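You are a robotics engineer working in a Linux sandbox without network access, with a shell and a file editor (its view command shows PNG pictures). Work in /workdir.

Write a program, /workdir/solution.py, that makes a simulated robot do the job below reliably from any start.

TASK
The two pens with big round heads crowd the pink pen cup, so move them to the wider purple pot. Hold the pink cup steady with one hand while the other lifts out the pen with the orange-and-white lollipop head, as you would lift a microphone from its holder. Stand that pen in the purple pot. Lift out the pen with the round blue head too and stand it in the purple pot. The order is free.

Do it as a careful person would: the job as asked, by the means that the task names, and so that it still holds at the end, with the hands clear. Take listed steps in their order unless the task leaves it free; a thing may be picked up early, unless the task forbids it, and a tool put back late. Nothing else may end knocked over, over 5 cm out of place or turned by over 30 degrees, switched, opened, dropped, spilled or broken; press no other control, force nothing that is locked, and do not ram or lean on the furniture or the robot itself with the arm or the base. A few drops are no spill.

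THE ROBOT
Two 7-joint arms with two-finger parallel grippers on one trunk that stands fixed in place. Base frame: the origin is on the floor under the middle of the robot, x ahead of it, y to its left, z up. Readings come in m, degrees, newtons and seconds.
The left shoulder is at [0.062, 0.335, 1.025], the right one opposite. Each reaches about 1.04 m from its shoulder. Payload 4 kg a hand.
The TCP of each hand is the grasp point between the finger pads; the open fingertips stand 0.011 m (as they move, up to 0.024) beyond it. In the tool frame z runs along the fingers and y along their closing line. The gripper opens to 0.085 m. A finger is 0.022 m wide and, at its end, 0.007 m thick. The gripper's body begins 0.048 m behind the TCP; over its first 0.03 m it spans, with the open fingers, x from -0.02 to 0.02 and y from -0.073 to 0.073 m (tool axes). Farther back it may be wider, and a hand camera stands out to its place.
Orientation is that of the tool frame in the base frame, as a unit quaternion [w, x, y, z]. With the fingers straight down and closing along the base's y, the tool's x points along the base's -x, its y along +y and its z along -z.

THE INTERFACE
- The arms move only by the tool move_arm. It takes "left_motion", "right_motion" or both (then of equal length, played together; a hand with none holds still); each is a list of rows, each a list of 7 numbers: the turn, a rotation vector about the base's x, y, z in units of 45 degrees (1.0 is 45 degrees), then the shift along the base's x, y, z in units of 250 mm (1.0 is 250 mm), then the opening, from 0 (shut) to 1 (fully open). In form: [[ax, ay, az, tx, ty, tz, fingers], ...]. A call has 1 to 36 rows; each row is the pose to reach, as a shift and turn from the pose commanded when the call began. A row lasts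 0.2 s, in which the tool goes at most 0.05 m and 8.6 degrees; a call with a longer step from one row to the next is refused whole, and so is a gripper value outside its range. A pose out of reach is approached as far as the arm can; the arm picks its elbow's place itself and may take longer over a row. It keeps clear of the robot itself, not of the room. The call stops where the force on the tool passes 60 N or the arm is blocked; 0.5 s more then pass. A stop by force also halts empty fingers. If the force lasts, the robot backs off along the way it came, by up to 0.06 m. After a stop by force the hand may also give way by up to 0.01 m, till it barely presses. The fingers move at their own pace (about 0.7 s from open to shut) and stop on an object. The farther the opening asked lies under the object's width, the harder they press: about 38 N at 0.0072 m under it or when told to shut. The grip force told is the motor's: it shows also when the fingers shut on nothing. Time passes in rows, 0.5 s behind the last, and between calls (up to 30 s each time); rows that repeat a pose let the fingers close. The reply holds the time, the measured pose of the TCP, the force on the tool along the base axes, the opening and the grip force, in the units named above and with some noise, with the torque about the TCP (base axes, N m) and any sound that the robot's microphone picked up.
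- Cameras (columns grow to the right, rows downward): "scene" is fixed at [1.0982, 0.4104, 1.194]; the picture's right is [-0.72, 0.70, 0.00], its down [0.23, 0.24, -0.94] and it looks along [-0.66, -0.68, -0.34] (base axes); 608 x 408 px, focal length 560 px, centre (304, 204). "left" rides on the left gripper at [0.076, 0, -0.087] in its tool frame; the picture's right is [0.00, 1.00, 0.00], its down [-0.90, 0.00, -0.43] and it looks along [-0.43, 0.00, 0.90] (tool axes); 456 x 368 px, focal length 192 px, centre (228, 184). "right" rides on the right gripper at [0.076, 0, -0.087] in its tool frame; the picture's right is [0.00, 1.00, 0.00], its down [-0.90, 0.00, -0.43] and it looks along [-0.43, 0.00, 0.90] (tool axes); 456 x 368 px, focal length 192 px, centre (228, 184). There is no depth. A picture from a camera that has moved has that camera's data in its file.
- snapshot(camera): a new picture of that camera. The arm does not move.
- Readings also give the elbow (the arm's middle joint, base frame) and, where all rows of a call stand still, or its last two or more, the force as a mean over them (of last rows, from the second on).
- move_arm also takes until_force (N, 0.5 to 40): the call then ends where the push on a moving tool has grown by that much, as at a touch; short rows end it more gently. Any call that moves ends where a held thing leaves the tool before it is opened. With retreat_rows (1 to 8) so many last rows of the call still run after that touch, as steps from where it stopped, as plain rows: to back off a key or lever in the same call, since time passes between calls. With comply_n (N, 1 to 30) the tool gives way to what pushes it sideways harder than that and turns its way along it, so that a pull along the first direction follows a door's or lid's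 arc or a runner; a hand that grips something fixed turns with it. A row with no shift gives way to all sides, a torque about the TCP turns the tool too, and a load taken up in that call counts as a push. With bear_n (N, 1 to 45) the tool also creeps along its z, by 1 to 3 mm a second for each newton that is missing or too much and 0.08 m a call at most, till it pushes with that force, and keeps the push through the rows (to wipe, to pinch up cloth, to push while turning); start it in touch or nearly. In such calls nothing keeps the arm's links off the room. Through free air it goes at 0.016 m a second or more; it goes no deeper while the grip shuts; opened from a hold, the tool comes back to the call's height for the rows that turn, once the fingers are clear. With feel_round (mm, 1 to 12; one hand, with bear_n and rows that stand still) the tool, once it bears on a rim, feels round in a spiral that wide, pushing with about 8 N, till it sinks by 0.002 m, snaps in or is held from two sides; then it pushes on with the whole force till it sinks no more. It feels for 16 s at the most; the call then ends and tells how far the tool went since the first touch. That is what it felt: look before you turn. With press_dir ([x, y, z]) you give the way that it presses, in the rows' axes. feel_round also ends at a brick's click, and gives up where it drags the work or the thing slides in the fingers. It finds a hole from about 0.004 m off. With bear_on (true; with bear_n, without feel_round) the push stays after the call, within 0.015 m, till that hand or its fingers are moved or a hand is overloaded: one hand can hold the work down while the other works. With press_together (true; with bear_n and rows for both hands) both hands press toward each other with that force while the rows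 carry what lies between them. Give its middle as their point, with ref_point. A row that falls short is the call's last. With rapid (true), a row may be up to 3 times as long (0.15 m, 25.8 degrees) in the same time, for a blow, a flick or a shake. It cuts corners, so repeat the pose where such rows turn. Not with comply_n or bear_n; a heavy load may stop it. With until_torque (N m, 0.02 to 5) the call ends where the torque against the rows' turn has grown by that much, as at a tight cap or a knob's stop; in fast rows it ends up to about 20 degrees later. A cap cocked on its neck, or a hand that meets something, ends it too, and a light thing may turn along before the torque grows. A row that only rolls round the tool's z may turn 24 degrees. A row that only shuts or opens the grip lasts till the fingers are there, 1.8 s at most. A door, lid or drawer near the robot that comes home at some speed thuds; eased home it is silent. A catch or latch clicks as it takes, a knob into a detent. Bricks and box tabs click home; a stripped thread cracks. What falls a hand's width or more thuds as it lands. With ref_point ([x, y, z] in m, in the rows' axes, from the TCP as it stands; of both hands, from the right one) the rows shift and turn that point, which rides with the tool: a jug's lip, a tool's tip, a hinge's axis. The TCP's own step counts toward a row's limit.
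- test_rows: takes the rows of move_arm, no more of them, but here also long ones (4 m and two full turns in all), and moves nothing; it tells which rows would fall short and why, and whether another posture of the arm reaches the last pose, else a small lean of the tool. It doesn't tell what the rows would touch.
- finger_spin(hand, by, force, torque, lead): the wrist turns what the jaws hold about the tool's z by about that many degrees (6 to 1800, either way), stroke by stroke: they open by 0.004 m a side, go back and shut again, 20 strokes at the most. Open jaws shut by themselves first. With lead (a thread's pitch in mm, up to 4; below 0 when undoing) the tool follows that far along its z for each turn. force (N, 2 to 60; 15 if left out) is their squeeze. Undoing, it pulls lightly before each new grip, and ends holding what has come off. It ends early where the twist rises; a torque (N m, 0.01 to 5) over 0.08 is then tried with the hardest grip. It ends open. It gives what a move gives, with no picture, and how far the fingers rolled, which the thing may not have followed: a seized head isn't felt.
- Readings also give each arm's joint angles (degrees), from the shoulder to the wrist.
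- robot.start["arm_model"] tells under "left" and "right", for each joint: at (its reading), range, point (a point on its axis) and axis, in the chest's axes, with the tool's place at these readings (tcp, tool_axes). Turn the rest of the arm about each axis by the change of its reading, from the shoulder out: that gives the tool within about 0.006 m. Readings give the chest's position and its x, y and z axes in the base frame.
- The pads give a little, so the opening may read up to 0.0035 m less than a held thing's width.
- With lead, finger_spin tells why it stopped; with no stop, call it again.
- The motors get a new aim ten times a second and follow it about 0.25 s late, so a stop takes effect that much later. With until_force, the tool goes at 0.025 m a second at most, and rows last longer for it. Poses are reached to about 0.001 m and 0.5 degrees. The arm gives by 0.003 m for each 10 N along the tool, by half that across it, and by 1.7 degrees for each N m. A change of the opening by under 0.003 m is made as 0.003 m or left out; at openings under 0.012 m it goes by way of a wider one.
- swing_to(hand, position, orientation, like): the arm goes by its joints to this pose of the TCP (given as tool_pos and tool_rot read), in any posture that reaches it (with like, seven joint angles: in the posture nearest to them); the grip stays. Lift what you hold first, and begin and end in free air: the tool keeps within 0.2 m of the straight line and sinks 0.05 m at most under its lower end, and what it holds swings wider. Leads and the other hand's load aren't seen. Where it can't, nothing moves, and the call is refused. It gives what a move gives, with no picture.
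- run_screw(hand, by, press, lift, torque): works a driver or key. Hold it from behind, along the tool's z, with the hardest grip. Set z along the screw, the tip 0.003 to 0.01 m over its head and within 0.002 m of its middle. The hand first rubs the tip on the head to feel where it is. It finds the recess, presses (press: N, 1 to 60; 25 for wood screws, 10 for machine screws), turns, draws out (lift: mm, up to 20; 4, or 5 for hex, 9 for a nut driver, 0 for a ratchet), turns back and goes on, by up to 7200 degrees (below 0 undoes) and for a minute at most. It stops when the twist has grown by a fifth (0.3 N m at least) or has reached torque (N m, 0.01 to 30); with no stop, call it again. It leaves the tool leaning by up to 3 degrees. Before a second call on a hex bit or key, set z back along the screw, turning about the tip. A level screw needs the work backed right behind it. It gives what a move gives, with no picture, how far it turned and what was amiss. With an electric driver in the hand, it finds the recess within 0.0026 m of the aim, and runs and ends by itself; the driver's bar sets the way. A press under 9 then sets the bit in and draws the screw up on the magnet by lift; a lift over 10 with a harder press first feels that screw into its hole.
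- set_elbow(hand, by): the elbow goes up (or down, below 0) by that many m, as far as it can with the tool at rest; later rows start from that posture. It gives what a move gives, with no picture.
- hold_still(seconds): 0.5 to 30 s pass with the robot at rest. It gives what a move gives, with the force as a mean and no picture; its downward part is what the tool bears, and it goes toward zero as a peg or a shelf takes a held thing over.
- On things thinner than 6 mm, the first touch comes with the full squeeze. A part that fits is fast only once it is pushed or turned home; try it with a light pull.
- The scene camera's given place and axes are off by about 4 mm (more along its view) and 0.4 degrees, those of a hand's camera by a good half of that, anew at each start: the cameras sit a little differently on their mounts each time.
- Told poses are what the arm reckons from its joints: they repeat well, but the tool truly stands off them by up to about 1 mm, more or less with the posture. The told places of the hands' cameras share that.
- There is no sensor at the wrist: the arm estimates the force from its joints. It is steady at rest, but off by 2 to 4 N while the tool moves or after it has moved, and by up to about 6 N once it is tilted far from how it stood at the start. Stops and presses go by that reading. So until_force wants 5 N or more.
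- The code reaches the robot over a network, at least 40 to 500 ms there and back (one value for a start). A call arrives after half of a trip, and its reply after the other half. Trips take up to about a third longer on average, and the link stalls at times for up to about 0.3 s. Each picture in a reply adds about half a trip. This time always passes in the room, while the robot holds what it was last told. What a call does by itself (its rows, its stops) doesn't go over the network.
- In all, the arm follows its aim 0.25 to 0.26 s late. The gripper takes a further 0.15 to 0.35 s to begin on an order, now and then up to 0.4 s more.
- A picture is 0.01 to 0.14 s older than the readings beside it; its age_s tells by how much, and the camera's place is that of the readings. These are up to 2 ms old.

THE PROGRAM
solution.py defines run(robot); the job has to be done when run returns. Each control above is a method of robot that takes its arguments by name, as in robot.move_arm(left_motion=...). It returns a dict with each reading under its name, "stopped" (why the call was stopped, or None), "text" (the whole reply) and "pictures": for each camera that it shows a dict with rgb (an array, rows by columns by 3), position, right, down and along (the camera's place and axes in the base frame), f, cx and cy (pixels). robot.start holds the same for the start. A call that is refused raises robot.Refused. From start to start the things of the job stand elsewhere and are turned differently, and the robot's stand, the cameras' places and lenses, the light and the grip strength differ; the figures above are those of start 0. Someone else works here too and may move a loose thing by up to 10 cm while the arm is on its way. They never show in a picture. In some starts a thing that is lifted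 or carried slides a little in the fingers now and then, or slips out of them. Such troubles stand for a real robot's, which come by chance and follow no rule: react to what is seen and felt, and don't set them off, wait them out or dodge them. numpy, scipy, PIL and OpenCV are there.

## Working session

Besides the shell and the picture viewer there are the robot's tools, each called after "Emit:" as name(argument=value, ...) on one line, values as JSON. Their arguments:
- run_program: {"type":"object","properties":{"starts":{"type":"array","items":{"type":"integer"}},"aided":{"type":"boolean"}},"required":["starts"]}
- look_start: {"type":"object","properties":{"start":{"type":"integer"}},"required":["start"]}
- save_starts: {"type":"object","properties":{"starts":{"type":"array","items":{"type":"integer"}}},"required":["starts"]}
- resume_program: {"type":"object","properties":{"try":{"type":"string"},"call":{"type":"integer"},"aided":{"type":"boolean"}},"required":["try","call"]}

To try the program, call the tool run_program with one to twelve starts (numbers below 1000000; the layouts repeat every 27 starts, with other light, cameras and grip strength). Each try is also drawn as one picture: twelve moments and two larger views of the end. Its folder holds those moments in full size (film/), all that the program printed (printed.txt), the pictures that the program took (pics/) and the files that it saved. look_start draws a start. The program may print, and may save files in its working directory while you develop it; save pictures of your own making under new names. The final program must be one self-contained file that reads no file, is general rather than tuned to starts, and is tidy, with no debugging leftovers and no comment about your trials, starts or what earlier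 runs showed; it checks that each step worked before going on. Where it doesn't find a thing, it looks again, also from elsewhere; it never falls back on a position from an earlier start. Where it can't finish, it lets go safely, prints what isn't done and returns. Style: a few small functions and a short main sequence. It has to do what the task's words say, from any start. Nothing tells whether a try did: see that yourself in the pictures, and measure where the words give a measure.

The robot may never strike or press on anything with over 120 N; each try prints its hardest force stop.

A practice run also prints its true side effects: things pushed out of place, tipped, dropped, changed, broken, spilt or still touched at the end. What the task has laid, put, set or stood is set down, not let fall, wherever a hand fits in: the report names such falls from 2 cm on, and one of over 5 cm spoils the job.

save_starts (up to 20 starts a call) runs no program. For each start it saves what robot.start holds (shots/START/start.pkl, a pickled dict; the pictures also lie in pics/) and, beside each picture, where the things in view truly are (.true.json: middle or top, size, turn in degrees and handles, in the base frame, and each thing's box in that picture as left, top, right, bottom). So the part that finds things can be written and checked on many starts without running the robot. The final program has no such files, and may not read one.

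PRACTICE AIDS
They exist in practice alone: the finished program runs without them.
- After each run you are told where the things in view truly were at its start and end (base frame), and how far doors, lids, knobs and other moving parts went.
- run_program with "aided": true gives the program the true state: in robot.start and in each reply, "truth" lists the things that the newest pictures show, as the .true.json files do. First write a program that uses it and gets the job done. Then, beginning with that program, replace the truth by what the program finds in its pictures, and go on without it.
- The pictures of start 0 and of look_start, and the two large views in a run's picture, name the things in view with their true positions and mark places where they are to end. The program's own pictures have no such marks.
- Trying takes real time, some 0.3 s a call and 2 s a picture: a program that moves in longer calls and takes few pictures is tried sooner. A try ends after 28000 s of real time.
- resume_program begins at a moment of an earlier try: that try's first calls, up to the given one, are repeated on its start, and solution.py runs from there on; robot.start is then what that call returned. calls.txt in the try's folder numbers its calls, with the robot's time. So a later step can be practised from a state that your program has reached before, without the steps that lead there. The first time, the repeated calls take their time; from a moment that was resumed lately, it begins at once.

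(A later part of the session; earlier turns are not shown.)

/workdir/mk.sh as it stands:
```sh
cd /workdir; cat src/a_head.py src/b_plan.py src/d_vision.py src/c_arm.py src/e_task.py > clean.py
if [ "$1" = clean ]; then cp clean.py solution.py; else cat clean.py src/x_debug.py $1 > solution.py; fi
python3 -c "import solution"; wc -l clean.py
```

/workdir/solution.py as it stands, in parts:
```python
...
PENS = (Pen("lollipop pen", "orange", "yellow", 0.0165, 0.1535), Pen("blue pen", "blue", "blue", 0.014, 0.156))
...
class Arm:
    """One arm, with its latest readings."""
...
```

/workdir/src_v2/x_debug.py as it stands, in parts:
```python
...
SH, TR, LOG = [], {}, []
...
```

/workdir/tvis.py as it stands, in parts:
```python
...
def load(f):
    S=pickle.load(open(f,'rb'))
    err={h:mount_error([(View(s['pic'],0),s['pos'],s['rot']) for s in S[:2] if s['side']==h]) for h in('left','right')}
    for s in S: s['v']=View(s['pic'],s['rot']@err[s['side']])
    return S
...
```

Emit:
run_program(starts=[319,320,321,322,323,324,325,326,327,328,329,330])

```text
start 319: the program ran to its end; ended at 274 s after 131 calls; force stops 0; side effects: none; picture: runs/019_start319/film.png
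truly, at the start (base frame, m): pink pen cup middle [0.8, -0.13, 0.784], turned -90.0 degrees; lollipop pen middle [0.79, -0.143, 0.817], turned -93.0 degrees; pen pot middle [1.0, 0.079, 0.779], turned -98.0 degrees; blue topper pen middle [0.815, -0.141, 0.818], turned -91.0 degrees; bookmark ribbon middle [0.643, -0.463, 0.716]; lilac pen middle [0.784, -0.122, 0.813], turned -90.0 degrees
truly, at the end (base frame, m): pink pen cup middle [0.8, -0.13, 0.784], turned -90.0 degrees; lollipop pen middle [0.991, 0.09, 0.804], turned -132.0 degrees; pen pot middle [1.0, 0.079, 0.779], turned -98.0 degrees; blue topper pen middle [1.011, 0.094, 0.806], turned -80.0 degrees; white pen middle [0.798, -0.112, 0.807], turned -88.0 degrees; lilac pen middle [0.784, -0.121, 0.813], turned -91.0 degrees; wooden hanger middle [0.773, 0.321, 0.736], turned 157.0 degrees; notebook cover middle [0.833, -0.402, 0.748], turned to -0.0 degrees (shut 0.0, open 182.0); black notebook middle [0.833, -0.403, 0.738], turned -103.0 degrees; monitor middle [1.226, -0.067, 0.886], turned -89.0 degrees
truly, parts that move: notebook cover turns from 0 (shut) to 182 (open) degrees: -0 at the start, -0 to -0 on the way, -0 at the end; shoe box lid turns from 0 (shut) to 100 (open) degrees: 31.4 at the start, 31.4 to 31.4 on the way, 31.4 at the end; monitor power button slides from 0 (shut) to 2 (open) mm: -0 at the start, -0 to -0 on the way, -0 at the end; top pink drawer slides from 0 (shut) to 360 (open) mm: 0 at the start, 0 to 0 on the way, 0 at the end

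start 320: the program ran to its end; ended at 279 s after 145 calls; force stops 0; side effects: none; picture: runs/019_start320/film.png
truly, at the start (base frame, m): pink pen cup middle [0.75, -0.08, 0.784], turned -90.0 degrees; lollipop pen middle [0.74, -0.093, 0.817], turned -93.0 degrees; pen pot middle [0.794, 0.118, 0.779], turned 64.0 degrees; blue topper pen middle [0.765, -0.091, 0.818], turned -91.0 degrees; lilac pen middle [0.734, -0.072, 0.813], turned -90.0 degrees; white pen middle [0.747, -0.063, 0.807], turned -90.0 degrees; bookmark ribbon middle [0.593, -0.413, 0.716]; notebook cover middle [0.783, -0.352, 0.748], turned to -0.0 degrees (shut 0.0, open 182.0); black notebook middle [0.783, -0.352, 0.738], turned -103.0 degrees
truly, at the end (base frame, m): pink pen cup middle [0.751, -0.079, 0.784], turned -90.0 degrees; lollipop pen middle [0.8, 0.105, 0.804], turned -88.0 degrees; pen pot middle [0.794, 0.118, 0.779], turned 64.0 degrees; blue topper pen middle [0.783, 0.129, 0.805], turned -93.0 degrees; lilac pen middle [0.735, -0.07, 0.813], turned -94.0 degrees; white pen middle [0.748, -0.062, 0.807], turned -87.0 degrees; notebook cover middle [0.783, -0.352, 0.748], turned to -0.0 degrees (shut 0.0, open 182.0); black notebook middle [0.783, -0.352, 0.738], turned -103.0 degrees; wooden hanger middle [0.723, 0.371, 0.736], turned 158.0 degrees; bookmark ribbon middle [0.593, -0.413, 0.716]
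truly, parts that move: notebook cover turns from 0 (shut) to 182 (open) degrees: -0 at the start, -0 to -0 on the way, -0 at the end; lamp shade turns from 0 (shut) to -33 (open) degrees: -0 at the start, -0 to -0 on the way, -0 at the end; monitor power button slides from 0 (shut) to 2 (open) mm: -0 at the start, -0 to -0 on the way, -0 at the end; top pink drawer slides from 0 (shut) to 360 (open) mm: 0 at the start, 0 to 0 on the way, 0 at the end
Trouble: the blue pen has moved

start 321: the program ran to its end; ended at 236 s after 133 calls; force stops 0; side effects: none; picture: runs/019_start321/film.png
truly, at the start (base frame, m): pink pen cup middle [0.75, -0.08, 0.784], turned -90.0 degrees; lollipop pen middle [0.74, -0.093, 0.817], turned -93.0 degrees; pen pot middle [0.818, 0.043, 0.779], turned -84.0 degrees; blue topper pen middle [0.765, -0.091, 0.818], turned -91.0 degrees; white pen middle [0.747, -0.063, 0.807], turned -90.0 degrees; lilac pen middle [0.734, -0.072, 0.813], turned -90.0 degrees; wooden hanger middle [0.723, 0.371, 0.736], turned 158.0 degrees
truly, at the end (base frame, m): pink pen cup middle [0.75, -0.079, 0.784], turned -90.0 degrees; lollipop pen middle [0.804, 0.043, 0.804], turned -40.0 degrees; pen pot middle [0.818, 0.043, 0.779], turned -84.0 degrees; blue topper pen middle [0.834, 0.038, 0.805], turned 27.0 degrees; lilac pen middle [0.734, -0.071, 0.813], turned -94.0 degrees; white pen middle [0.747, -0.062, 0.807], turned -93.0 degrees; notebook cover middle [0.783, -0.352, 0.748], turned to -0.0 degrees (shut 0.0, open 182.0); black notebook middle [0.783, -0.352, 0.738], turned -103.0 degrees; wooden hanger middle [0.723, 0.371, 0.736], turned 158.0 degrees
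truly, parts that move: notebook cover turns from 0 (shut) to 182 (open) degrees: -0 at the start, -0 to -0 on the way, -0 at the end; lamp shade turns from 0 (shut) to -33 (open) degrees: -0 at the start, -0 to -0 on the way, -0 at the end; shoe box lid turns from 0 (shut) to 100 (open) degrees: 31.4 at the start, 31.4 to 31.4 on the way, 31.4 at the end; monitor power button slides from 0 (shut) to 2 (open) mm: -0 at the start, -0 to -0 on the way, -0 at the end; top pink drawer slides from 0 (shut) to 360 (open) mm: 0 at the start, 0 to 0 on the way, 0 at the end
Trouble: the blue pen has moved

start 322: the program ran to its end; ended at 185 s after 114 calls; force stops 0; side effects: none; picture: runs/019_start322/film.png
truly, at the start (base frame, m): pink pen cup middle [0.8, -0.03, 0.784], turned -90.0 degrees; lollipop pen middle [0.79, -0.043, 0.817], turned -93.0 degrees; pen pot middle [0.834, 0.132, 0.779], turned 3.0 degrees; blue topper pen middle [0.815, -0.041, 0.818], turned -91.0 degrees; lilac pen middle [0.784, -0.022, 0.813], turned -90.0 degrees; bookmark ribbon middle [0.643, -0.363, 0.716]; white pen middle [0.797, -0.013, 0.807], turned -90.0 degrees
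truly, at the end (base frame, m): pink pen cup middle [0.798, -0.029, 0.784], turned -89.0 degrees; lollipop pen middle [0.841, 0.119, 0.804], turned -103.0 degrees; pen pot middle [0.834, 0.132, 0.779], turned 3.0 degrees; blue topper pen middle [0.823, 0.143, 0.804], turned -139.0 degrees; lilac pen middle [0.782, -0.021, 0.813], turned -91.0 degrees; white pen middle [0.797, -0.011, 0.807], turned -86.0 degrees; notebook cover middle [0.833, -0.302, 0.748], turned to -0.0 degrees (shut 0.0, open 182.0); black notebook middle [0.833, -0.302, 0.738], turned -103.0 degrees; bookmark ribbon middle [0.643, -0.363, 0.716]; wooden hanger middle [0.773, 0.421, 0.736], turned 158.0 degrees
truly, parts that move: notebook cover turns from 0 (shut) to 182 (open) degrees: -0 at the start, -0 to -0 on the way, -0 at the end; lamp shade turns from 0 (shut) to -33 (open) degrees: -0 at the start, -0 to -0 on the way, -0 at the end; shoe box lid turns from 0 (shut) to 100 (open) degrees: 31.4 at the start, 31.4 to 31.4 on the way, 31.4 at the end; monitor power button slides from 0 (shut) to 2 (open) mm: -0 at the start, -0 to -0 on the way, -0 at the end; top pink drawer slides from 0 (shut) to 360 (open) mm: 0 at the start, 0 to 0 on the way, 0 at the end

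start 323: the program ran to its end; ended at 190 s after 118 calls; force stops 0; side effects: none; picture: runs/019_start323/film.png
truly, at the start (base frame, m): pink pen cup middle [0.75, -0.08, 0.784], turned -90.0 degrees; lollipop pen middle [0.74, -0.093, 0.817], turned -93.0 degrees; pen pot middle [0.729, 0.082, 0.779], turned -14.0 degrees; blue topper pen middle [0.765, -0.091, 0.818], turned -91.0 degrees; white pen middle [0.747, -0.063, 0.807], turned -90.0 degrees; lilac pen middle [0.734, -0.072, 0.813], turned -90.0 degrees
truly, at the end (base frame, m): pink pen cup middle [0.75, -0.08, 0.784], turned -90.0 degrees; lollipop pen middle [0.741, 0.085, 0.804], turned 58.0 degrees; pen pot middle [0.728, 0.082, 0.779], turned -13.0 degrees; blue topper pen middle [0.731, 0.102, 0.806], turned -61.0 degrees; lilac pen middle [0.734, -0.071, 0.813], turned -91.0 degrees; white pen middle [0.747, -0.062, 0.807], turned -86.0 degrees; notebook cover middle [0.783, -0.352, 0.748], turned to -0.0 degrees (shut 0.0, open 182.0); black notebook middle [0.783, -0.352, 0.738], turned -103.0 degrees; wooden hanger middle [0.723, 0.371, 0.736], turned 158.0 degrees
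truly, parts that move: notebook cover turns from 0 (shut) to 182 (open) degrees: -0 at the start, -0 to -0 on the way, -0 at the end; lamp shade turns from 0 (shut) to -33 (open) degrees: -0 at the start, -0 to -0 on the way, -0 at the end; shoe box lid turns from 0 (shut) to 100 (open) degrees: 31.4 at the start, 31.4 to 31.4 on the way, 31.4 at the end; monitor power button slides from 0 (shut) to 2 (open) mm: -0 at the start, -0 to -0 on the way, -0 at the end; top pink drawer slides from 0 (shut) to 360 (open) mm: 0 at the start, 0 to 0 on the way, 0 at the end

start 324: the program ran to its end; ended at 237 s after 115 calls; force stops 0; side effects: none; picture: runs/019_start324/film.png
truly, at the start (base frame, m): pink pen cup middle [0.8, -0.13, 0.784], turned -90.0 degrees; lollipop pen middle [0.79, -0.143, 0.817], turned -93.0 degrees; pen pot middle [0.723, 0.018, 0.779], turned 100.0 degrees; blue topper pen middle [0.815, -0.141, 0.818], turned -91.0 degrees; bookmark ribbon middle [0.643, -0.463, 0.716]; lilac pen middle [0.784, -0.122, 0.813], turned -90.0 degrees; white pen middle [0.797, -0.113, 0.807], turned -90.0 degrees
truly, at the end (base frame, m): pink pen cup middle [0.8, -0.13, 0.784], turned -90.0 degrees; lollipop pen middle [0.735, 0.012, 0.804], turned -45.0 degrees; pen pot middle [0.722, 0.018, 0.779], turned 100.0 degrees; blue topper pen middle [0.737, 0.031, 0.806], turned -75.0 degrees; lilac pen middle [0.784, -0.121, 0.813], turned -94.0 degrees; white pen middle [0.8, -0.111, 0.807], turned -89.0 degrees; bookmark ribbon middle [0.643, -0.463, 0.716]; notebook cover middle [0.833, -0.402, 0.748], turned to -0.0 degrees (shut 0.0, open 182.0); black notebook middle [0.833, -0.403, 0.738], turned -103.0 degrees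; wooden hanger middle [0.773, 0.321, 0.736], turned 157.0 degrees
truly, parts that move: notebook cover turns from 0 (shut) to 182 (open) degrees: -0 at the start, -0 to -0 on the way, -0 at the end; monitor power button slides from 0 (shut) to 2 (open) mm: -0 at the start, -0 to -0 on the way, -0 at the end; top pink drawer slides from 0 (shut) to 360 (open) mm: 0 at the start, 0 to 0 on the way, 0 at the end

start 325: the program ran to its end; ended at 198 s after 108 calls; force stops 0; side effects: none; picture: runs/019_start325/film.png
truly, at the start (base frame, m): pink pen cup middle [0.8, -0.08, 0.784], turned -90.0 degrees; lollipop pen middle [0.79, -0.093, 0.817], turned -93.0 degrees; pen pot middle [0.914, -0.032, 0.779], turned -39.0 degrees; blue topper pen middle [0.815, -0.091, 0.818], turned -91.0 degrees; bookmark ribbon middle [0.643, -0.413, 0.716]; lilac pen middle [0.784, -0.072, 0.813], turned -90.0 degrees; white pen middle [0.797, -0.063, 0.807], turned -90.0 degrees
truly, at the end (base frame, m): pink pen cup middle [0.801, -0.079, 0.784], turned -91.0 degrees; lollipop pen middle [0.919, -0.018, 0.804], turned -33.0 degrees; pen pot middle [0.914, -0.032, 0.779], turned -39.0 degrees; blue topper pen middle [0.915, -0.046, 0.804], turned -111.0 degrees; white pen middle [0.797, -0.062, 0.807], turned -90.0 degrees; lilac pen middle [0.785, -0.071, 0.813], turned -92.0 degrees; notebook cover middle [0.833, -0.352, 0.748], turned to -0.0 degrees (shut 0.0, open 182.0); black notebook middle [0.833, -0.353, 0.738], turned -103.0 degrees
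truly, parts that move: notebook cover turns from 0 (shut) to 182 (open) degrees: -0 at the start, -0 to -0 on the way, -0 at the end; monitor power button slides from 0 (shut) to 2 (open) mm: -0 at the start, -0 to -0 on the way, -0 at the end; top pink drawer slides from 0 (shut) to 360 (open) mm: 0 at the start, 0 to 0 on the way, 0 at the end

start 326: the program ran to its end; ended at 210 s after 109 calls; force stops 0; side effects: none; picture: runs/019_start326/film.png
truly, at the start (base frame, m): pink pen cup middle [0.8, -0.03, 0.784], turned -90.0 degrees; lollipop pen middle [0.79, -0.043, 0.817], turned -93.0 degrees; pen pot middle [0.762, 0.065, 0.779], turned 96.0 degrees; blue topper pen middle [0.815, -0.041, 0.818], turned -91.0 degrees; lilac pen middle [0.784, -0.022, 0.813], turned -90.0 degrees; white pen middle [0.797, -0.013, 0.807], turned -90.0 degrees; bookmark ribbon middle [0.643, -0.363, 0.716]
truly, at the end (base frame, m): pink pen cup middle [0.8, -0.03, 0.784], turned -90.0 degrees; lollipop pen middle [0.775, 0.071, 0.804], turned 56.0 degrees; pen pot middle [0.762, 0.065, 0.779], turned 97.0 degrees; blue topper pen middle [0.759, 0.083, 0.805], turned -52.0 degrees; lilac pen middle [0.783, -0.022, 0.813], turned -90.0 degrees; white pen middle [0.797, -0.012, 0.807], turned -86.0 degrees; notebook cover middle [0.833, -0.302, 0.748], turned to -0.0 degrees (shut 0.0, open 182.0); black notebook middle [0.833, -0.302, 0.738], turned -103.0 degrees
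truly, parts that move: notebook cover turns from 0 (shut) to 182 (open) degrees: -0 at the start, -0 to -0 on the way, -0 at the end; monitor power button slides from 0 (shut) to 2 (open) mm: -0 at the start, -0 to -0 on the way, -0 at the end; top pink drawer slides from 0 (shut) to 360 (open) mm: 0 at the start, 0 to 0 on the way, 0 at the end

start 327: the program ran to its end; ended at 176 s after 106 calls; force stops 0; side effects: none; picture: runs/019_start327/film.png
truly, at the start (base frame, m): pink pen cup middle [0.8, -0.08, 0.784], turned -90.0 degrees; lollipop pen middle [0.79, -0.093, 0.817], turned -93.0 degrees; pen pot middle [0.808, 0.031, 0.779], turned 56.0 degrees; blue topper pen middle [0.815, -0.091, 0.818], turned -91.0 degrees; white pen middle [0.797, -0.063, 0.807], turned -90.0 degrees; lilac pen middle [0.784, -0.072, 0.813], turned -90.0 degrees; bookmark ribbon middle [0.643, -0.413, 0.716]; wooden hanger middle [0.773, 0.371, 0.736], turned 157.0 degrees
truly, at the end (base frame, m): pink pen cup middle [0.801, -0.079, 0.784], turned -91.0 degrees; lollipop pen middle [0.797, 0.04, 0.804], turned -79.0 degrees; pen pot middle [0.808, 0.031, 0.779], turned 56.0 degrees; blue topper pen middle [0.823, 0.025, 0.804], turned 34.0 degrees; lilac pen middle [0.785, -0.071, 0.813], turned -91.0 degrees; white pen middle [0.798, -0.062, 0.807], turned -87.0 degrees; notebook cover middle [0.833, -0.352, 0.748], turned to -0.0 degrees (shut 0.0, open 182.0); black notebook middle [0.833, -0.353, 0.738], turned -103.0 degrees; wooden hanger middle [0.773, 0.371, 0.736], turned 157.0 degrees
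truly, parts that move: notebook cover turns from 0 (shut) to 182 (open) degrees: -0 at the start, -0 to -0 on the way, -0 at the end; monitor power button slides from 0 (shut) to 2 (open) mm: -0 at the start, -0 to -0 on the way, -0 at the end

start 328: the program ran to its end; ended at 192 s after 112 calls; force stops 0; side effects: none; picture: runs/019_start328/film.png
truly, at the start (base frame, m): pink pen cup middle [0.75, 0.02, 0.784], turned -90.0 degrees; lollipop pen middle [0.74, 0.007, 0.817], turned -93.0 degrees; pen pot middle [0.921, 0.043, 0.779], turned -104.0 degrees; blue topper pen middle [0.765, 0.009, 0.818], turned -91.0 degrees; lilac pen middle [0.734, 0.028, 0.813], turned -90.0 degrees; white pen middle [0.747, 0.037, 0.807], turned -90.0 degrees; bookmark ribbon middle [0.593, -0.313, 0.716]
truly, at the end (base frame, m): pink pen cup middle [0.75, 0.02, 0.784], turned -90.0 degrees; lollipop pen middle [0.92, 0.057, 0.804], turned -127.0 degrees; pen pot middle [0.921, 0.043, 0.779], turned -104.0 degrees; blue topper pen middle [0.909, 0.034, 0.804], turned -92.0 degrees; white pen middle [0.747, 0.038, 0.807], turned -87.0 degrees; lilac pen middle [0.733, 0.028, 0.813], turned -91.0 degrees; notebook cover middle [0.783, -0.252, 0.748], turned to -0.0 degrees (shut 0.0, open 182.0); black notebook middle [0.783, -0.253, 0.738], turned -103.0 degrees; bookmark ribbon middle [0.593, -0.313, 0.716]; monitor power button middle [1.142, -0.127, 0.745], slid to -0.0 (shut 0.0, open 0.002); monitor middle [1.176, 0.083, 0.886], turned -89.0 degrees
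truly, parts that move: notebook cover turns from 0 (shut) to 182 (open) degrees: -0 at the start, -0 to -0 on the way, -0 at the end; shoe box lid turns from 0 (shut) to 100 (open) degrees: 31.4 at the start, 31.4 to 31.4 on the way, 31.4 at the end; top pink drawer slides from 0 (shut) to 360 (open) mm: 0 at the start, 0 to 0 on the way, 0 at the end; monitor power button slides from 0 (shut) to 2 (open) mm: -0 at the start, -0 to -0 on the way, -0 at the end

start 329: the program ran to its end; ended at 185 s after 116 calls; force stops 0; side effects: none; picture: runs/019_start329/film.png
truly, at the start (base frame, m): pink pen cup middle [0.75, -0.03, 0.784], turned -90.0 degrees; lollipop pen middle [0.74, -0.043, 0.817], turned -93.0 degrees; pen pot middle [0.694, 0.096, 0.779], turned 155.0 degrees; blue topper pen middle [0.765, -0.041, 0.818], turned -91.0 degrees; bookmark ribbon middle [0.593, -0.363, 0.716]; lilac pen middle [0.734, -0.022, 0.813], turned -90.0 degrees; notebook cover middle [0.783, -0.302, 0.748], turned to -0.0 degrees (shut 0.0, open 182.0); black notebook middle [0.783, -0.302, 0.738], turned -103.0 degrees; white pen middle [0.747, -0.013, 0.807], turned -90.0 degrees
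truly, at the end (base frame, m): pink pen cup middle [0.751, -0.03, 0.784], turned -90.0 degrees; lollipop pen middle [0.705, 0.105, 0.804], turned -57.0 degrees; pen pot middle [0.694, 0.096, 0.779], turned 155.0 degrees; blue topper pen middle [0.691, 0.081, 0.804], turned 170.0 degrees; lilac pen middle [0.734, -0.022, 0.813], turned -90.0 degrees; white pen middle [0.747, -0.012, 0.807], turned -86.0 degrees; bookmark ribbon middle [0.593, -0.363, 0.716]; notebook cover middle [0.783, -0.302, 0.748], turned to -0.0 degrees (shut 0.0, open 182.0); black notebook middle [0.783, -0.302, 0.738], turned -103.0 degrees
truly, parts that move: notebook cover turns from 0 (shut) to 182 (open) degrees: -0 at the start, -0 to -0 on the way, -0 at the end; lamp shade turns from 0 (shut) to -33 (open) degrees: -0 at the start, -0 to -0 on the way, -0 at the end; shoe box lid turns from 0 (shut) to 100 (open) degrees: 31.4 at the start, 31.4 to 31.4 on the way, 31.4 at the end; top pink drawer slides from 0 (shut) to 360 (open) mm: 0 at the start, 0 to 0 on the way, 0 at the end; monitor power button slides from 0 (shut) to 2 (open) mm: -0 at the start, -0 to -0 on the way, -0 at the end

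start 330: the program ran to its end; ended at 197 s after 110 calls; force stops 0; side effects: none; picture: runs/019_start330/film.png
truly, at the start (base frame, m): pink pen cup middle [0.8, -0.13, 0.784], turned -90.0 degrees; lollipop pen middle [0.79, -0.143, 0.817], turned -93.0 degrees; pen pot middle [0.738, -0.021, 0.779], turned 67.0 degrees; blue topper pen middle [0.815, -0.141, 0.818], turned -91.0 degrees; lilac pen middle [0.784, -0.122, 0.813], turned -90.0 degrees; white pen middle [0.797, -0.113, 0.807], turned -90.0 degrees; bookmark ribbon middle [0.643, -0.463, 0.716]
truly, at the end (base frame, m): pink pen cup middle [0.799, -0.129, 0.784], turned -90.0 degrees; lollipop pen middle [0.73, -0.01, 0.804], turned -177.0 degrees; pen pot middle [0.738, -0.021, 0.779], turned 67.0 degrees; blue topper pen middle [0.745, -0.036, 0.805], turned -71.0 degrees; lilac pen middle [0.783, -0.121, 0.813], turned -90.0 degrees; white pen middle [0.797, -0.111, 0.807], turned -89.0 degrees; notebook cover middle [0.833, -0.402, 0.748], turned to -0.0 degrees (shut 0.0, open 182.0); bookmark ribbon middle [0.643, -0.463, 0.716]; black notebook middle [0.833, -0.402, 0.738], turned -103.0 degrees
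truly, parts that move: notebook cover turns from 0 (shut) to 182 (open) degrees: -0 at the start, -0 to -0 on the way, -0 at the end; monitor power button slides from 0 (shut) to 2 (open) mm: -0 at the start, -0 to -0 on the way, -0 at the end
```

View /workdir/runs/019_start320/film.png

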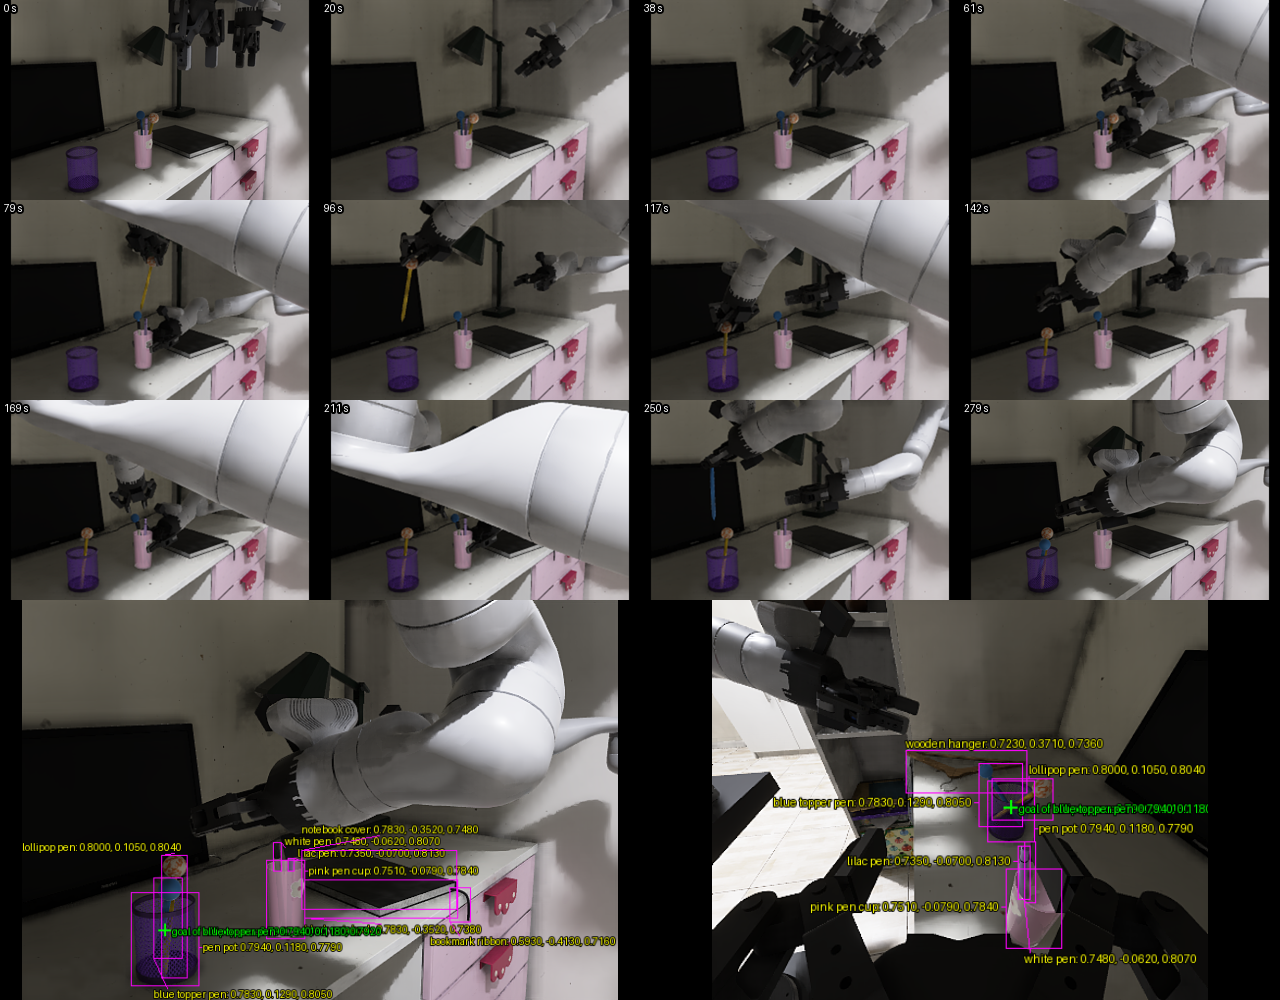

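Emit:
run_program(starts=[54007,54008,54009,54010,54012,54013,54014,54015,54016,54017,54018,54020])

```text
start 54007: the program ran to its end; ended at 222 s after 121 calls; force stops 0; side effects: none; picture: runs/020_start54007/film.png
truly, at the start (base frame, m): pink pen cup middle [0.75, -0.08, 0.784], turned -90.0 degrees; lollipop pen middle [0.74, -0.093, 0.817], turned -93.0 degrees; pen pot middle [0.953, 0.061, 0.779], turned -178.0 degrees; blue topper pen middle [0.765, -0.091, 0.818], turned -91.0 degrees
truly, at the end (base frame, m): pink pen cup middle [0.751, -0.08, 0.784], turned -91.0 degrees; lollipop pen middle [0.944, 0.071, 0.804], turned -74.0 degrees; pen pot middle [0.953, 0.061, 0.779], turned -178.0 degrees; blue topper pen middle [0.958, 0.081, 0.808], turned -111.0 degrees; white pen middle [0.747, -0.062, 0.807], turned -91.0 degrees; lilac pen middle [0.735, -0.071, 0.813], turned -92.0 degrees; notebook cover middle [0.783, -0.352, 0.748], turned to -0.0 degrees (shut 0.0, open 182.0); black notebook middle [0.783, -0.352, 0.738], turned -103.0 degrees; wooden hanger middle [0.723, 0.371, 0.736], turned 158.0 degrees; monitor middle [1.176, -0.016, 0.886], turned -89.0 degrees; monitor cord middle [1.132, -0.165, 0.655]
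truly, parts that move: notebook cover turns from 0 (shut) to 182 (open) degrees: -0 at the start, -0 to -0 on the way, -0 at the end; monitor power button slides from 0 (shut) to 2 (open) mm: -0 at the start, -0 to -0 on the way, -0 at the end; top pink drawer slides from 0 (shut) to 360 (open) mm: 0 at the start, 0 to 0 on the way, 0 at the end

start 54008: the program ran to its end; ended at 198 s after 110 calls; force stops 0; side effects: none; picture: runs/020_start54008/film.png
truly, at the start (base frame, m): pink pen cup middle [0.75, -0.08, 0.784], turned -90.0 degrees; lollipop pen middle [0.74, -0.093, 0.817], turned -93.0 degrees; pen pot middle [0.746, 0.089, 0.779], turned 98.0 degrees; blue topper pen middle [0.765, -0.091, 0.818], turned -91.0 degrees; bookmark ribbon middle [0.593, -0.413, 0.716]; lilac pen middle [0.734, -0.072, 0.813], turned -90.0 degrees; notebook cover middle [0.783, -0.352, 0.748], turned to -0.0 degrees (shut 0.0, open 182.0); black notebook middle [0.783, -0.353, 0.738], turned -103.0 degrees; white pen middle [0.747, -0.063, 0.807], turned -90.0 degrees
truly, at the end (base frame, m): pink pen cup middle [0.749, -0.08, 0.784], turned -90.0 degrees; lollipop pen middle [0.759, 0.084, 0.804], turned -101.0 degrees; pen pot middle [0.745, 0.089, 0.779], turned 98.0 degrees; blue topper pen middle [0.728, 0.082, 0.806], turned -114.0 degrees; lilac pen middle [0.733, -0.072, 0.813], turned -90.0 degrees; white pen middle [0.747, -0.062, 0.807], turned -86.0 degrees; notebook cover middle [0.783, -0.352, 0.748], turned to -0.0 degrees (shut 0.0, open 182.0); black notebook middle [0.783, -0.353, 0.738], turned -103.0 degrees; wooden hanger middle [0.723, 0.371, 0.736], turned 157.0 degrees
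truly, parts that move: notebook cover turns from 0 (shut) to 182 (open) degrees: -0 at the start, -0 to -0 on the way, -0 at the end; monitor power button slides from 0 (shut) to 2 (open) mm: -0 at the start, -0 to -0 on the way, -0 at the end; top pink drawer slides from 0 (shut) to 360 (open) mm: 0 at the start, 0 to 0 on the way, 0 at the end

start 54009: the program ran to its end; ended at 201 s after 118 calls; force stops 0; side effects: none; picture: runs/020_start54009/film.png
truly, at the start (base frame, m): pink pen cup middle [0.7, -0.13, 0.784], turned -90.0 degrees; lollipop pen middle [0.69, -0.143, 0.817], turned -93.0 degrees; pen pot middle [0.616, 0.064, 0.779], turned -154.0 degrees; blue topper pen middle [0.715, -0.141, 0.818], turned -91.0 degrees; lilac pen middle [0.684, -0.122, 0.813], turned -90.0 degrees; white pen middle [0.697, -0.113, 0.807], turned -90.0 degrees; bookmark ribbon middle [0.543, -0.463, 0.716]; notebook cover middle [0.733, -0.402, 0.748], turned to -0.0 degrees (shut 0.0, open 182.0); black notebook middle [0.733, -0.403, 0.738], turned -103.0 degrees
truly, at the end (base frame, m): pink pen cup middle [0.7, -0.13, 0.784], turned -90.0 degrees; lollipop pen middle [0.609, 0.076, 0.804], turned -105.0 degrees; pen pot middle [0.616, 0.064, 0.779], turned -154.0 degrees; blue topper pen middle [0.626, 0.052, 0.804], turned -59.0 degrees; lilac pen middle [0.684, -0.122, 0.813], turned -90.0 degrees; white pen middle [0.697, -0.113, 0.807], turned -89.0 degrees; notebook cover middle [0.733, -0.402, 0.748], turned to -0.0 degrees (shut 0.0, open 182.0); black notebook middle [0.733, -0.403, 0.738], turned -103.0 degrees; wooden hanger middle [0.673, 0.321, 0.736], turned 157.0 degrees
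truly, parts that move: notebook cover turns from 0 (shut) to 182 (open) degrees: -0 at the start, -0 to -0 on the way, -0 at the end; monitor power button slides from 0 (shut) to 2 (open) mm: -0 at the start, -0 to -0 on the way, -0 at the end; top pink drawer slides from 0 (shut) to 360 (open) mm: 0 at the start, 0 to 0 on the way, 0 at the end

start 54010: the program ran to its end; ended at 204 s after 114 calls; force stops 0; side effects: none; picture: runs/020_start54010/film.png
truly, at the start (base frame, m): pink pen cup middle [0.7, -0.13, 0.784], turned -90.0 degrees; lollipop pen middle [0.69, -0.143, 0.817], turned -93.0 degrees; pen pot middle [0.593, 0.044, 0.779], turned 135.0 degrees; blue topper pen middle [0.715, -0.141, 0.818], turned -91.0 degrees; lilac pen middle [0.684, -0.122, 0.813], turned -90.0 degrees; white pen middle [0.697, -0.113, 0.807], turned -90.0 degrees; bookmark ribbon middle [0.543, -0.463, 0.716]; notebook cover middle [0.733, -0.402, 0.748], turned to -0.0 degrees (shut 0.0, open 182.0); wooden hanger middle [0.673, 0.321, 0.736], turned 157.0 degrees; black notebook middle [0.733, -0.403, 0.738], turned -103.0 degrees
truly, at the end (base frame, m): pink pen cup middle [0.697, -0.13, 0.784], turned -88.0 degrees; lollipop pen middle [0.607, 0.039, 0.804], turned -63.0 degrees; pen pot middle [0.593, 0.044, 0.779], turned 135.0 degrees; blue topper pen middle [0.579, 0.048, 0.804], turned -55.0 degrees; lilac pen middle [0.682, -0.121, 0.813], turned -87.0 degrees; white pen middle [0.697, -0.112, 0.807], turned -85.0 degrees; notebook cover middle [0.733, -0.402, 0.748], turned to -0.0 degrees (shut 0.0, open 182.0); black notebook middle [0.733, -0.403, 0.738], turned -103.0 degrees
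truly, parts that move: notebook cover turns from 0 (shut) to 182 (open) degrees: -0 at the start, -0 to -0 on the way, -0 at the end; lamp shade turns from 0 (shut) to -33 (open) degrees: -0 at the start, -0 to -0 on the way, -0 at the end; shoe box lid turns from 0 (shut) to 100 (open) degrees: 31.4 at the start, 31.4 to 31.4 on the way, 31.4 at the end; top pink drawer slides from 0 (shut) to 360 (open) mm: 0 at the start, 0 to 0 on the way, 0 at the end; monitor power button slides from 0 (shut) to 2 (open) mm: -0 at the start, -0 to -0 on the way, -0 at the end

start 54012: the program ran to its end; ended at 225 s after 121 calls; force stops 0; side effects: none; picture: runs/020_start54012/film.png
truly, at the start (base frame, m): pink pen cup middle [0.75, -0.08, 0.784], turned -90.0 degrees; lollipop pen middle [0.74, -0.093, 0.817], turned -93.0 degrees; pen pot middle [0.975, 0.091, 0.779], turned -130.0 degrees; blue topper pen middle [0.765, -0.091, 0.818], turned -91.0 degrees; lilac pen middle [0.734, -0.072, 0.813], turned -90.0 degrees; white pen middle [0.747, -0.063, 0.807], turned -90.0 degrees; wooden hanger middle [0.723, 0.371, 0.736], turned 157.0 degrees
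truly, at the end (base frame, m): pink pen cup middle [0.751, -0.079, 0.784], turned -90.0 degrees; lollipop pen middle [0.961, 0.091, 0.804], turned -67.0 degrees; pen pot middle [0.975, 0.091, 0.779], turned -130.0 degrees; blue topper pen middle [0.962, 0.107, 0.809], turned 164.0 degrees; white pen middle [0.747, -0.062, 0.807], turned -91.0 degrees; lilac pen middle [0.735, -0.071, 0.813], turned -91.0 degrees; notebook cover middle [0.783, -0.352, 0.748], turned to -0.0 degrees (shut 0.0, open 182.0); black notebook middle [0.783, -0.353, 0.738], turned -103.0 degrees; wooden hanger middle [0.723, 0.371, 0.736], turned 157.0 degrees; monitor middle [1.176, -0.017, 0.886], turned -89.0 degrees
truly, parts that move: notebook cover turns from 0 (shut) to 182 (open) degrees: -0 at the start, -0 to -0 on the way, -0 at the end; monitor power button slides from 0 (shut) to 2 (open) mm: -0 at the start, -0 to -0 on the way, -0 at the end; top pink drawer slides from 0 (shut) to 360 (open) mm: 0 at the start, 0 to 0 on the way, 0 at the end
Trouble: stopped in row 6 (left hand): the held thing left the tool; the commanded pose is now the measured one

start 54013: the program ran to its end; ended at 192 s after 115 calls; force stops 0; side effects: none; picture: runs/020_start54013/film.png
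truly, at the start (base frame, m): pink pen cup middle [0.8, -0.03, 0.784], turned -90.0 degrees; lollipop pen middle [0.79, -0.043, 0.817], turned -93.0 degrees; pen pot middle [0.691, 0.029, 0.779], turned 116.0 degrees; blue topper pen middle [0.815, -0.041, 0.818], turned -91.0 degrees; bookmark ribbon middle [0.643, -0.363, 0.716]; lilac pen middle [0.784, -0.022, 0.813], turned -90.0 degrees; white pen middle [0.797, -0.013, 0.807], turned -90.0 degrees; notebook cover middle [0.833, -0.302, 0.748], turned to -0.0 degrees (shut 0.0, open 182.0)
truly, at the end (base frame, m): pink pen cup middle [0.8, -0.03, 0.784], turned -90.0 degrees; lollipop pen middle [0.677, 0.031, 0.804], turned -35.0 degrees; pen pot middle [0.691, 0.029, 0.779], turned 116.0 degrees; blue topper pen middle [0.706, 0.025, 0.804], turned 14.0 degrees; lilac pen middle [0.784, -0.022, 0.813], turned -91.0 degrees; bookmark ribbon middle [0.643, -0.363, 0.716]; white pen middle [0.798, -0.012, 0.807], turned -88.0 degrees; notebook cover middle [0.833, -0.302, 0.748], turned to -0.0 degrees (shut 0.0, open 182.0); black notebook middle [0.833, -0.303, 0.738], turned -103.0 degrees
truly, parts that move: notebook cover turns from 0 (shut) to 182 (open) degrees: -0 at the start, -0 to -0 on the way, -0 at the end; monitor power button slides from 0 (shut) to 2 (open) mm: -0 at the start, -0 to -0 on the way, -0 at the end; top pink drawer slides from 0 (shut) to 360 (open) mm: 0 at the start, 0 to 0 on the way, 0 at the end

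start 54014: the program ran to its end; ended at 223 s after 114 calls; force stops 0; side effects: none; picture: runs/020_start54014/film.png
truly, at the start (base frame, m): pink pen cup middle [0.7, -0.13, 0.784], turned -90.0 degrees; lollipop pen middle [0.69, -0.143, 0.817], turned -93.0 degrees; pen pot middle [0.588, -0.117, 0.779], turned 76.0 degrees; blue topper pen middle [0.715, -0.141, 0.818], turned -91.0 degrees; white pen middle [0.697, -0.113, 0.807], turned -90.0 degrees; lilac pen middle [0.684, -0.122, 0.813], turned -90.0 degrees; bookmark ribbon middle [0.543, -0.463, 0.716]; wooden hanger middle [0.673, 0.321, 0.736], turned 157.0 degrees
truly, at the end (base frame, m): pink pen cup middle [0.7, -0.129, 0.784], turned -90.0 degrees; lollipop pen middle [0.574, -0.117, 0.804], turned 80.0 degrees; pen pot middle [0.588, -0.117, 0.779], turned 76.0 degrees; blue topper pen middle [0.604, -0.122, 0.805], turned 45.0 degrees; bookmark ribbon middle [0.543, -0.463, 0.716]; lilac pen middle [0.683, -0.121, 0.813], turned -90.0 degrees; white pen middle [0.697, -0.111, 0.807], turned -86.0 degrees; notebook cover middle [0.733, -0.402, 0.748], turned to -0.0 degrees (shut 0.0, open 182.0); black notebook middle [0.733, -0.403, 0.738], turned -103.0 degrees
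truly, parts that move: notebook cover turns from 0 (shut) to 182 (open) degrees: -0 at the start, -0 to -0 on the way, -0 at the end; monitor power button slides from 0 (shut) to 2 (open) mm: -0 at the start, -0 to -0 on the way, -0 at the end; top pink drawer slides from 0 (shut) to 360 (open) mm: 0 at the start, 0 to 0 on the way, 0 at the end

start 54015: the program ran to its end; ended at 228 s after 112 calls; force stops 0; side effects: none; picture: runs/020_start54015/film.png
truly, at the start (base frame, m): pink pen cup middle [0.75, -0.13, 0.784], turned -90.0 degrees; lollipop pen middle [0.74, -0.143, 0.817], turned -93.0 degrees; pen pot middle [0.688, 0.024, 0.779], turned 127.0 degrees; blue topper pen middle [0.765, -0.141, 0.818], turned -91.0 degrees; bookmark ribbon middle [0.593, -0.463, 0.716]; lilac pen middle [0.734, -0.122, 0.813], turned -90.0 degrees; notebook cover middle [0.783, -0.402, 0.748], turned to -0.0 degrees (shut 0.0, open 182.0); black notebook middle [0.783, -0.403, 0.738], turned -103.0 degrees
truly, at the end (base frame, m): pink pen cup middle [0.75, -0.13, 0.784], turned -90.0 degrees; lollipop pen middle [0.702, 0.027, 0.804], turned -8.0 degrees; pen pot middle [0.688, 0.024, 0.779], turned 127.0 degrees; blue topper pen middle [0.689, 0.042, 0.805], turned -17.0 degrees; lilac pen middle [0.733, -0.122, 0.813], turned -90.0 degrees; white pen middle [0.747, -0.112, 0.807], turned -86.0 degrees; bookmark ribbon middle [0.593, -0.463, 0.716]; notebook cover middle [0.783, -0.402, 0.748], turned to -0.0 degrees (shut 0.0, open 182.0); black notebook middle [0.783, -0.403, 0.738], turned -103.0 degrees; wooden hanger middle [0.723, 0.321, 0.736], turned 157.0 degrees
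truly, parts that move: notebook cover turns from 0 (shut) to 182 (open) degrees: -0 at the start, -0 to -0 on the way, -0 at the end; shoe box lid turns from 0 (shut) to 100 (open) degrees: 31.4 at the start, 31.4 to 31.4 on the way, 31.4 at the end; top pink drawer slides from 0 (shut) to 360 (open) mm: 0 at the start, 0 to 0 on the way, 0 at the end; monitor power button slides from 0 (shut) to 2 (open) mm: -0 at the start, -0 to -0 on the way, -0 at the end

start 54016: the program ran to its end; ended at 328 s after 175 calls; force stops 0; side effects: none; picture: runs/020_start54016/film.png
truly, at the start (base frame, m): pink pen cup middle [0.8, -0.08, 0.784], turned -90.0 degrees; lollipop pen middle [0.79, -0.093, 0.817], turned -93.0 degrees; pen pot middle [0.99, 0.035, 0.779], turned -139.0 degrees; blue topper pen middle [0.815, -0.091, 0.818], turned -91.0 degrees; lilac pen middle [0.784, -0.072, 0.813], turned -90.0 degrees; white pen middle [0.797, -0.063, 0.807], turned -90.0 degrees; bookmark ribbon middle [0.643, -0.413, 0.716]
truly, at the end (base frame, m): pink pen cup middle [0.799, -0.08, 0.784], turned -90.0 degrees; lollipop pen middle [1.003, 0.03, 0.804], turned 110.0 degrees; pen pot middle [0.99, 0.035, 0.779], turned -139.0 degrees; blue topper pen middle [0.972, 0.037, 0.806], turned -96.0 degrees; lilac pen middle [0.783, -0.071, 0.813], turned -90.0 degrees; white pen middle [0.797, -0.062, 0.807], turned -86.0 degrees; notebook cover middle [0.833, -0.352, 0.748], turned to -0.0 degrees (shut 0.0, open 182.0); black notebook middle [0.833, -0.352, 0.738], turned -103.0 degrees; bookmark ribbon middle [0.643, -0.413, 0.716]; wooden hanger middle [0.773, 0.371, 0.736], turned 158.0 degrees; monitor middle [1.226, -0.016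, 0.886], turned -89.0 degrees
truly, parts that move: notebook cover turns from 0 (shut) to 182 (open) degrees: -0 at the start, -0 to -0 on the way, -0 at the end; shoe box lid turns from 0 (shut) to 100 (open) degrees: 31.4 at the start, 31.4 to 31.4 on the way, 31.4 at the end; top pink drawer slides from 0 (shut) to 360 (open) mm: 0 at the start, 0 to 0 on the way, 0 at the end; monitor power button slides from 0 (shut) to 2 (open) mm: -0 at the start, -0 to -0 on the way, -0 at the end
Trouble: stopped in row 6 (left hand): the held thing left the tool; the commanded pose is now the measured one

start 54017: the program ran to its end; ended at 194 s after 105 calls; force stops 0; side effects: none; picture: runs/020_start54017/film.png
truly, at the start (base frame, m): pink pen cup middle [0.75, -0.08, 0.784], turned -90.0 degrees; lollipop pen middle [0.74, -0.093, 0.817], turned -93.0 degrees; pen pot middle [0.751, 0.023, 0.779], turned 110.0 degrees; blue topper pen middle [0.765, -0.091, 0.818], turned -91.0 degrees; lilac pen middle [0.734, -0.072, 0.813], turned -90.0 degrees; white pen middle [0.747, -0.063, 0.807], turned -90.0 degrees; bookmark ribbon middle [0.593, -0.413, 0.716]
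truly, at the end (base frame, m): pink pen cup middle [0.75, -0.08, 0.784], turned -90.0 degrees; lollipop pen middle [0.739, 0.031, 0.804], turned -124.0 degrees; pen pot middle [0.751, 0.023, 0.779], turned 110.0 degrees; blue topper pen middle [0.764, 0.015, 0.804], turned -125.0 degrees; lilac pen middle [0.733, -0.071, 0.813], turned -91.0 degrees; white pen middle [0.747, -0.062, 0.807], turned -88.0 degrees; notebook cover middle [0.783, -0.352, 0.748], turned to -0.0 degrees (shut 0.0, open 182.0); black notebook middle [0.783, -0.352, 0.738], turned -103.0 degrees; bookmark ribbon middle [0.593, -0.413, 0.716]; wooden hanger middle [0.723, 0.371, 0.736], turned 158.0 degrees
truly, parts that move: notebook cover turns from 0 (shut) to 182 (open) degrees: -0 at the start, -0 to -0 on the way, -0 at the end; top pink drawer slides from 0 (shut) to 360 (open) mm: 0 at the start, 0 to 0 on the way, 0 at the end; monitor power button slides from 0 (shut) to 2 (open) mm: -0 at the start, -0 to -0 on the way, -0 at the end

start 54018: the program ran to its end; ended at 703 s after 411 calls; force stops 0; side effects: none; picture: runs/020_start54018/film.png
truly, at the start (base frame, m): pink pen cup middle [0.8, -0.13, 0.784], turned -90.0 degrees; lollipop pen middle [0.79, -0.143, 0.817], turned -93.0 degrees; pen pot middle [0.852, 0.032, 0.779], turned 114.0 degrees; blue topper pen middle [0.815, -0.141, 0.818], turned -91.0 degrees; lilac pen middle [0.784, -0.122, 0.813], turned -90.0 degrees; white pen middle [0.797, -0.113, 0.807], turned -90.0 degrees; bookmark ribbon middle [0.643, -0.463, 0.716]
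truly, at the end (base frame, m): pink pen cup middle [0.798, -0.129, 0.784], turned -90.0 degrees; lollipop pen middle [0.866, 0.032, 0.804], turned -30.0 degrees; pen pot middle [0.852, 0.032, 0.779], turned 114.0 degrees; blue topper pen middle [1.116, -0.239, 0.742], turned -145.0 degrees; lilac pen middle [0.782, -0.121, 0.813], turned -90.0 degrees; white pen middle [0.797, -0.11, 0.807], turned -91.0 degrees; bookmark ribbon middle [0.643, -0.463, 0.716]; notebook cover middle [0.833, -0.402, 0.748], turned to -0.0 degrees (shut 0.0, open 182.0); black notebook middle [0.833, -0.402, 0.738], turned -103.0 degrees
truly, parts that move: notebook cover turns from 0 (shut) to 182 (open) degrees: -0 at the start, -0 to -0 on the way, -0 at the end; monitor power button slides from 0 (shut) to 2 (open) mm: -0 at the start, -0 to -0 on the way, -0 at the end; top pink drawer slides from 0 (shut) to 360 (open) mm: 0 at the start, 0 to 0 on the way, 0 at the end
Trouble: stopped in row 3 (left hand): the held thing left the tool; the commanded pose is now the measured one
Trouble: the blue pen is not to be seen
Trouble: the blue pen is not to be seen
Trouble: the blue pen is not to be seen
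Trouble: the blue pen is not to be seen
Not done: the blue pen does not stand in the purple pot.

start 54020: the program ran to its end; ended at 229 s after 118 calls; force stops 0; side effects: none; picture: runs/020_start54020/film.png
truly, at the start (base frame, m): pink pen cup middle [0.75, -0.08, 0.784], turned -90.0 degrees; lollipop pen middle [0.74, -0.093, 0.817], turned -93.0 degrees; pen pot middle [0.966, 0.037, 0.779], turned -13.0 degrees; blue topper pen middle [0.765, -0.091, 0.818], turned -91.0 degrees; bookmark ribbon middle [0.593, -0.413, 0.716]; lilac pen middle [0.734, -0.072, 0.813], turned -90.0 degrees; notebook cover middle [0.783, -0.352, 0.748], turned to -0.0 degrees (shut 0.0, open 182.0); white pen middle [0.747, -0.063, 0.807], turned -90.0 degrees; black notebook middle [0.783, -0.353, 0.738], turned -103.0 degrees
truly, at the end (base frame, m): pink pen cup middle [0.748, -0.079, 0.784], turned -90.0 degrees; lollipop pen middle [0.953, 0.045, 0.804], turned -123.0 degrees; pen pot middle [0.966, 0.037, 0.779], turned -13.0 degrees; blue topper pen middle [0.971, 0.054, 0.805], turned -79.0 degrees; lilac pen middle [0.732, -0.071, 0.813], turned -91.0 degrees; white pen middle [0.748, -0.061, 0.807], turned -88.0 degrees; notebook cover middle [0.783, -0.352, 0.748], turned to -0.0 degrees (shut 0.0, open 182.0); black notebook middle [0.783, -0.353, 0.738], turned -103.0 degrees; bookmark ribbon middle [0.593, -0.413, 0.716]; monitor middle [1.176, -0.017, 0.886], turned -89.0 degrees; wooden hanger middle [0.723, 0.371, 0.736], turned 157.0 degrees; monitor power button middle [1.142, -0.227, 0.745], slid to -0.0 (shut 0.0, open 0.002)
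truly, parts that move: notebook cover turns from 0 (shut) to 182 (open) degrees: -0 at the start, -0 to -0 on the way, -0 at the end; lamp shade turns from 0 (shut) to -33 (open) degrees: -0 at the start, -0 to -0 on the way, -0 at the end; shoe box lid turns from 0 (shut) to 100 (open) degrees: 31.4 at the start, 31.4 to 31.4 on the way, 31.4 at the end; top pink drawer slides from 0 (shut) to 360 (open) mm: 0 at the start, 0 to 0 on the way, 0 at the end; monitor power button slides from 0 (shut) to 2 (open) mm: -0 at the start, -0 to -0 on the way, -0 at the end
```

```bash
cd /workdir && cp solution.py final_v1.py && cp -r src src_v3 && cat > src/x_creep.py <<'E'
_order = Arm.order
def order(self, control, **k):
    r = _order(self, control, **k)
    L = self if self.side == 'left' else self.other
    if L.load:
        t = TR['lollipop pen' if L.load.pen == PENS[0] else 'blue topper pen']
        LOG.append(f"   INHAND {self.robot.time:.1f} {self.side[0]} z{L.pos[2]:.2f} {np.round(1000 * (np.array(t['centre']) - L.pos) @ L.rot).astype(int)} g{1000*L.gap:.1f} {(r or '')[:60]}")
    return r
Arm.order = order
E
sh mk.sh src/x_creep.py
```

```text
789 clean.py
```

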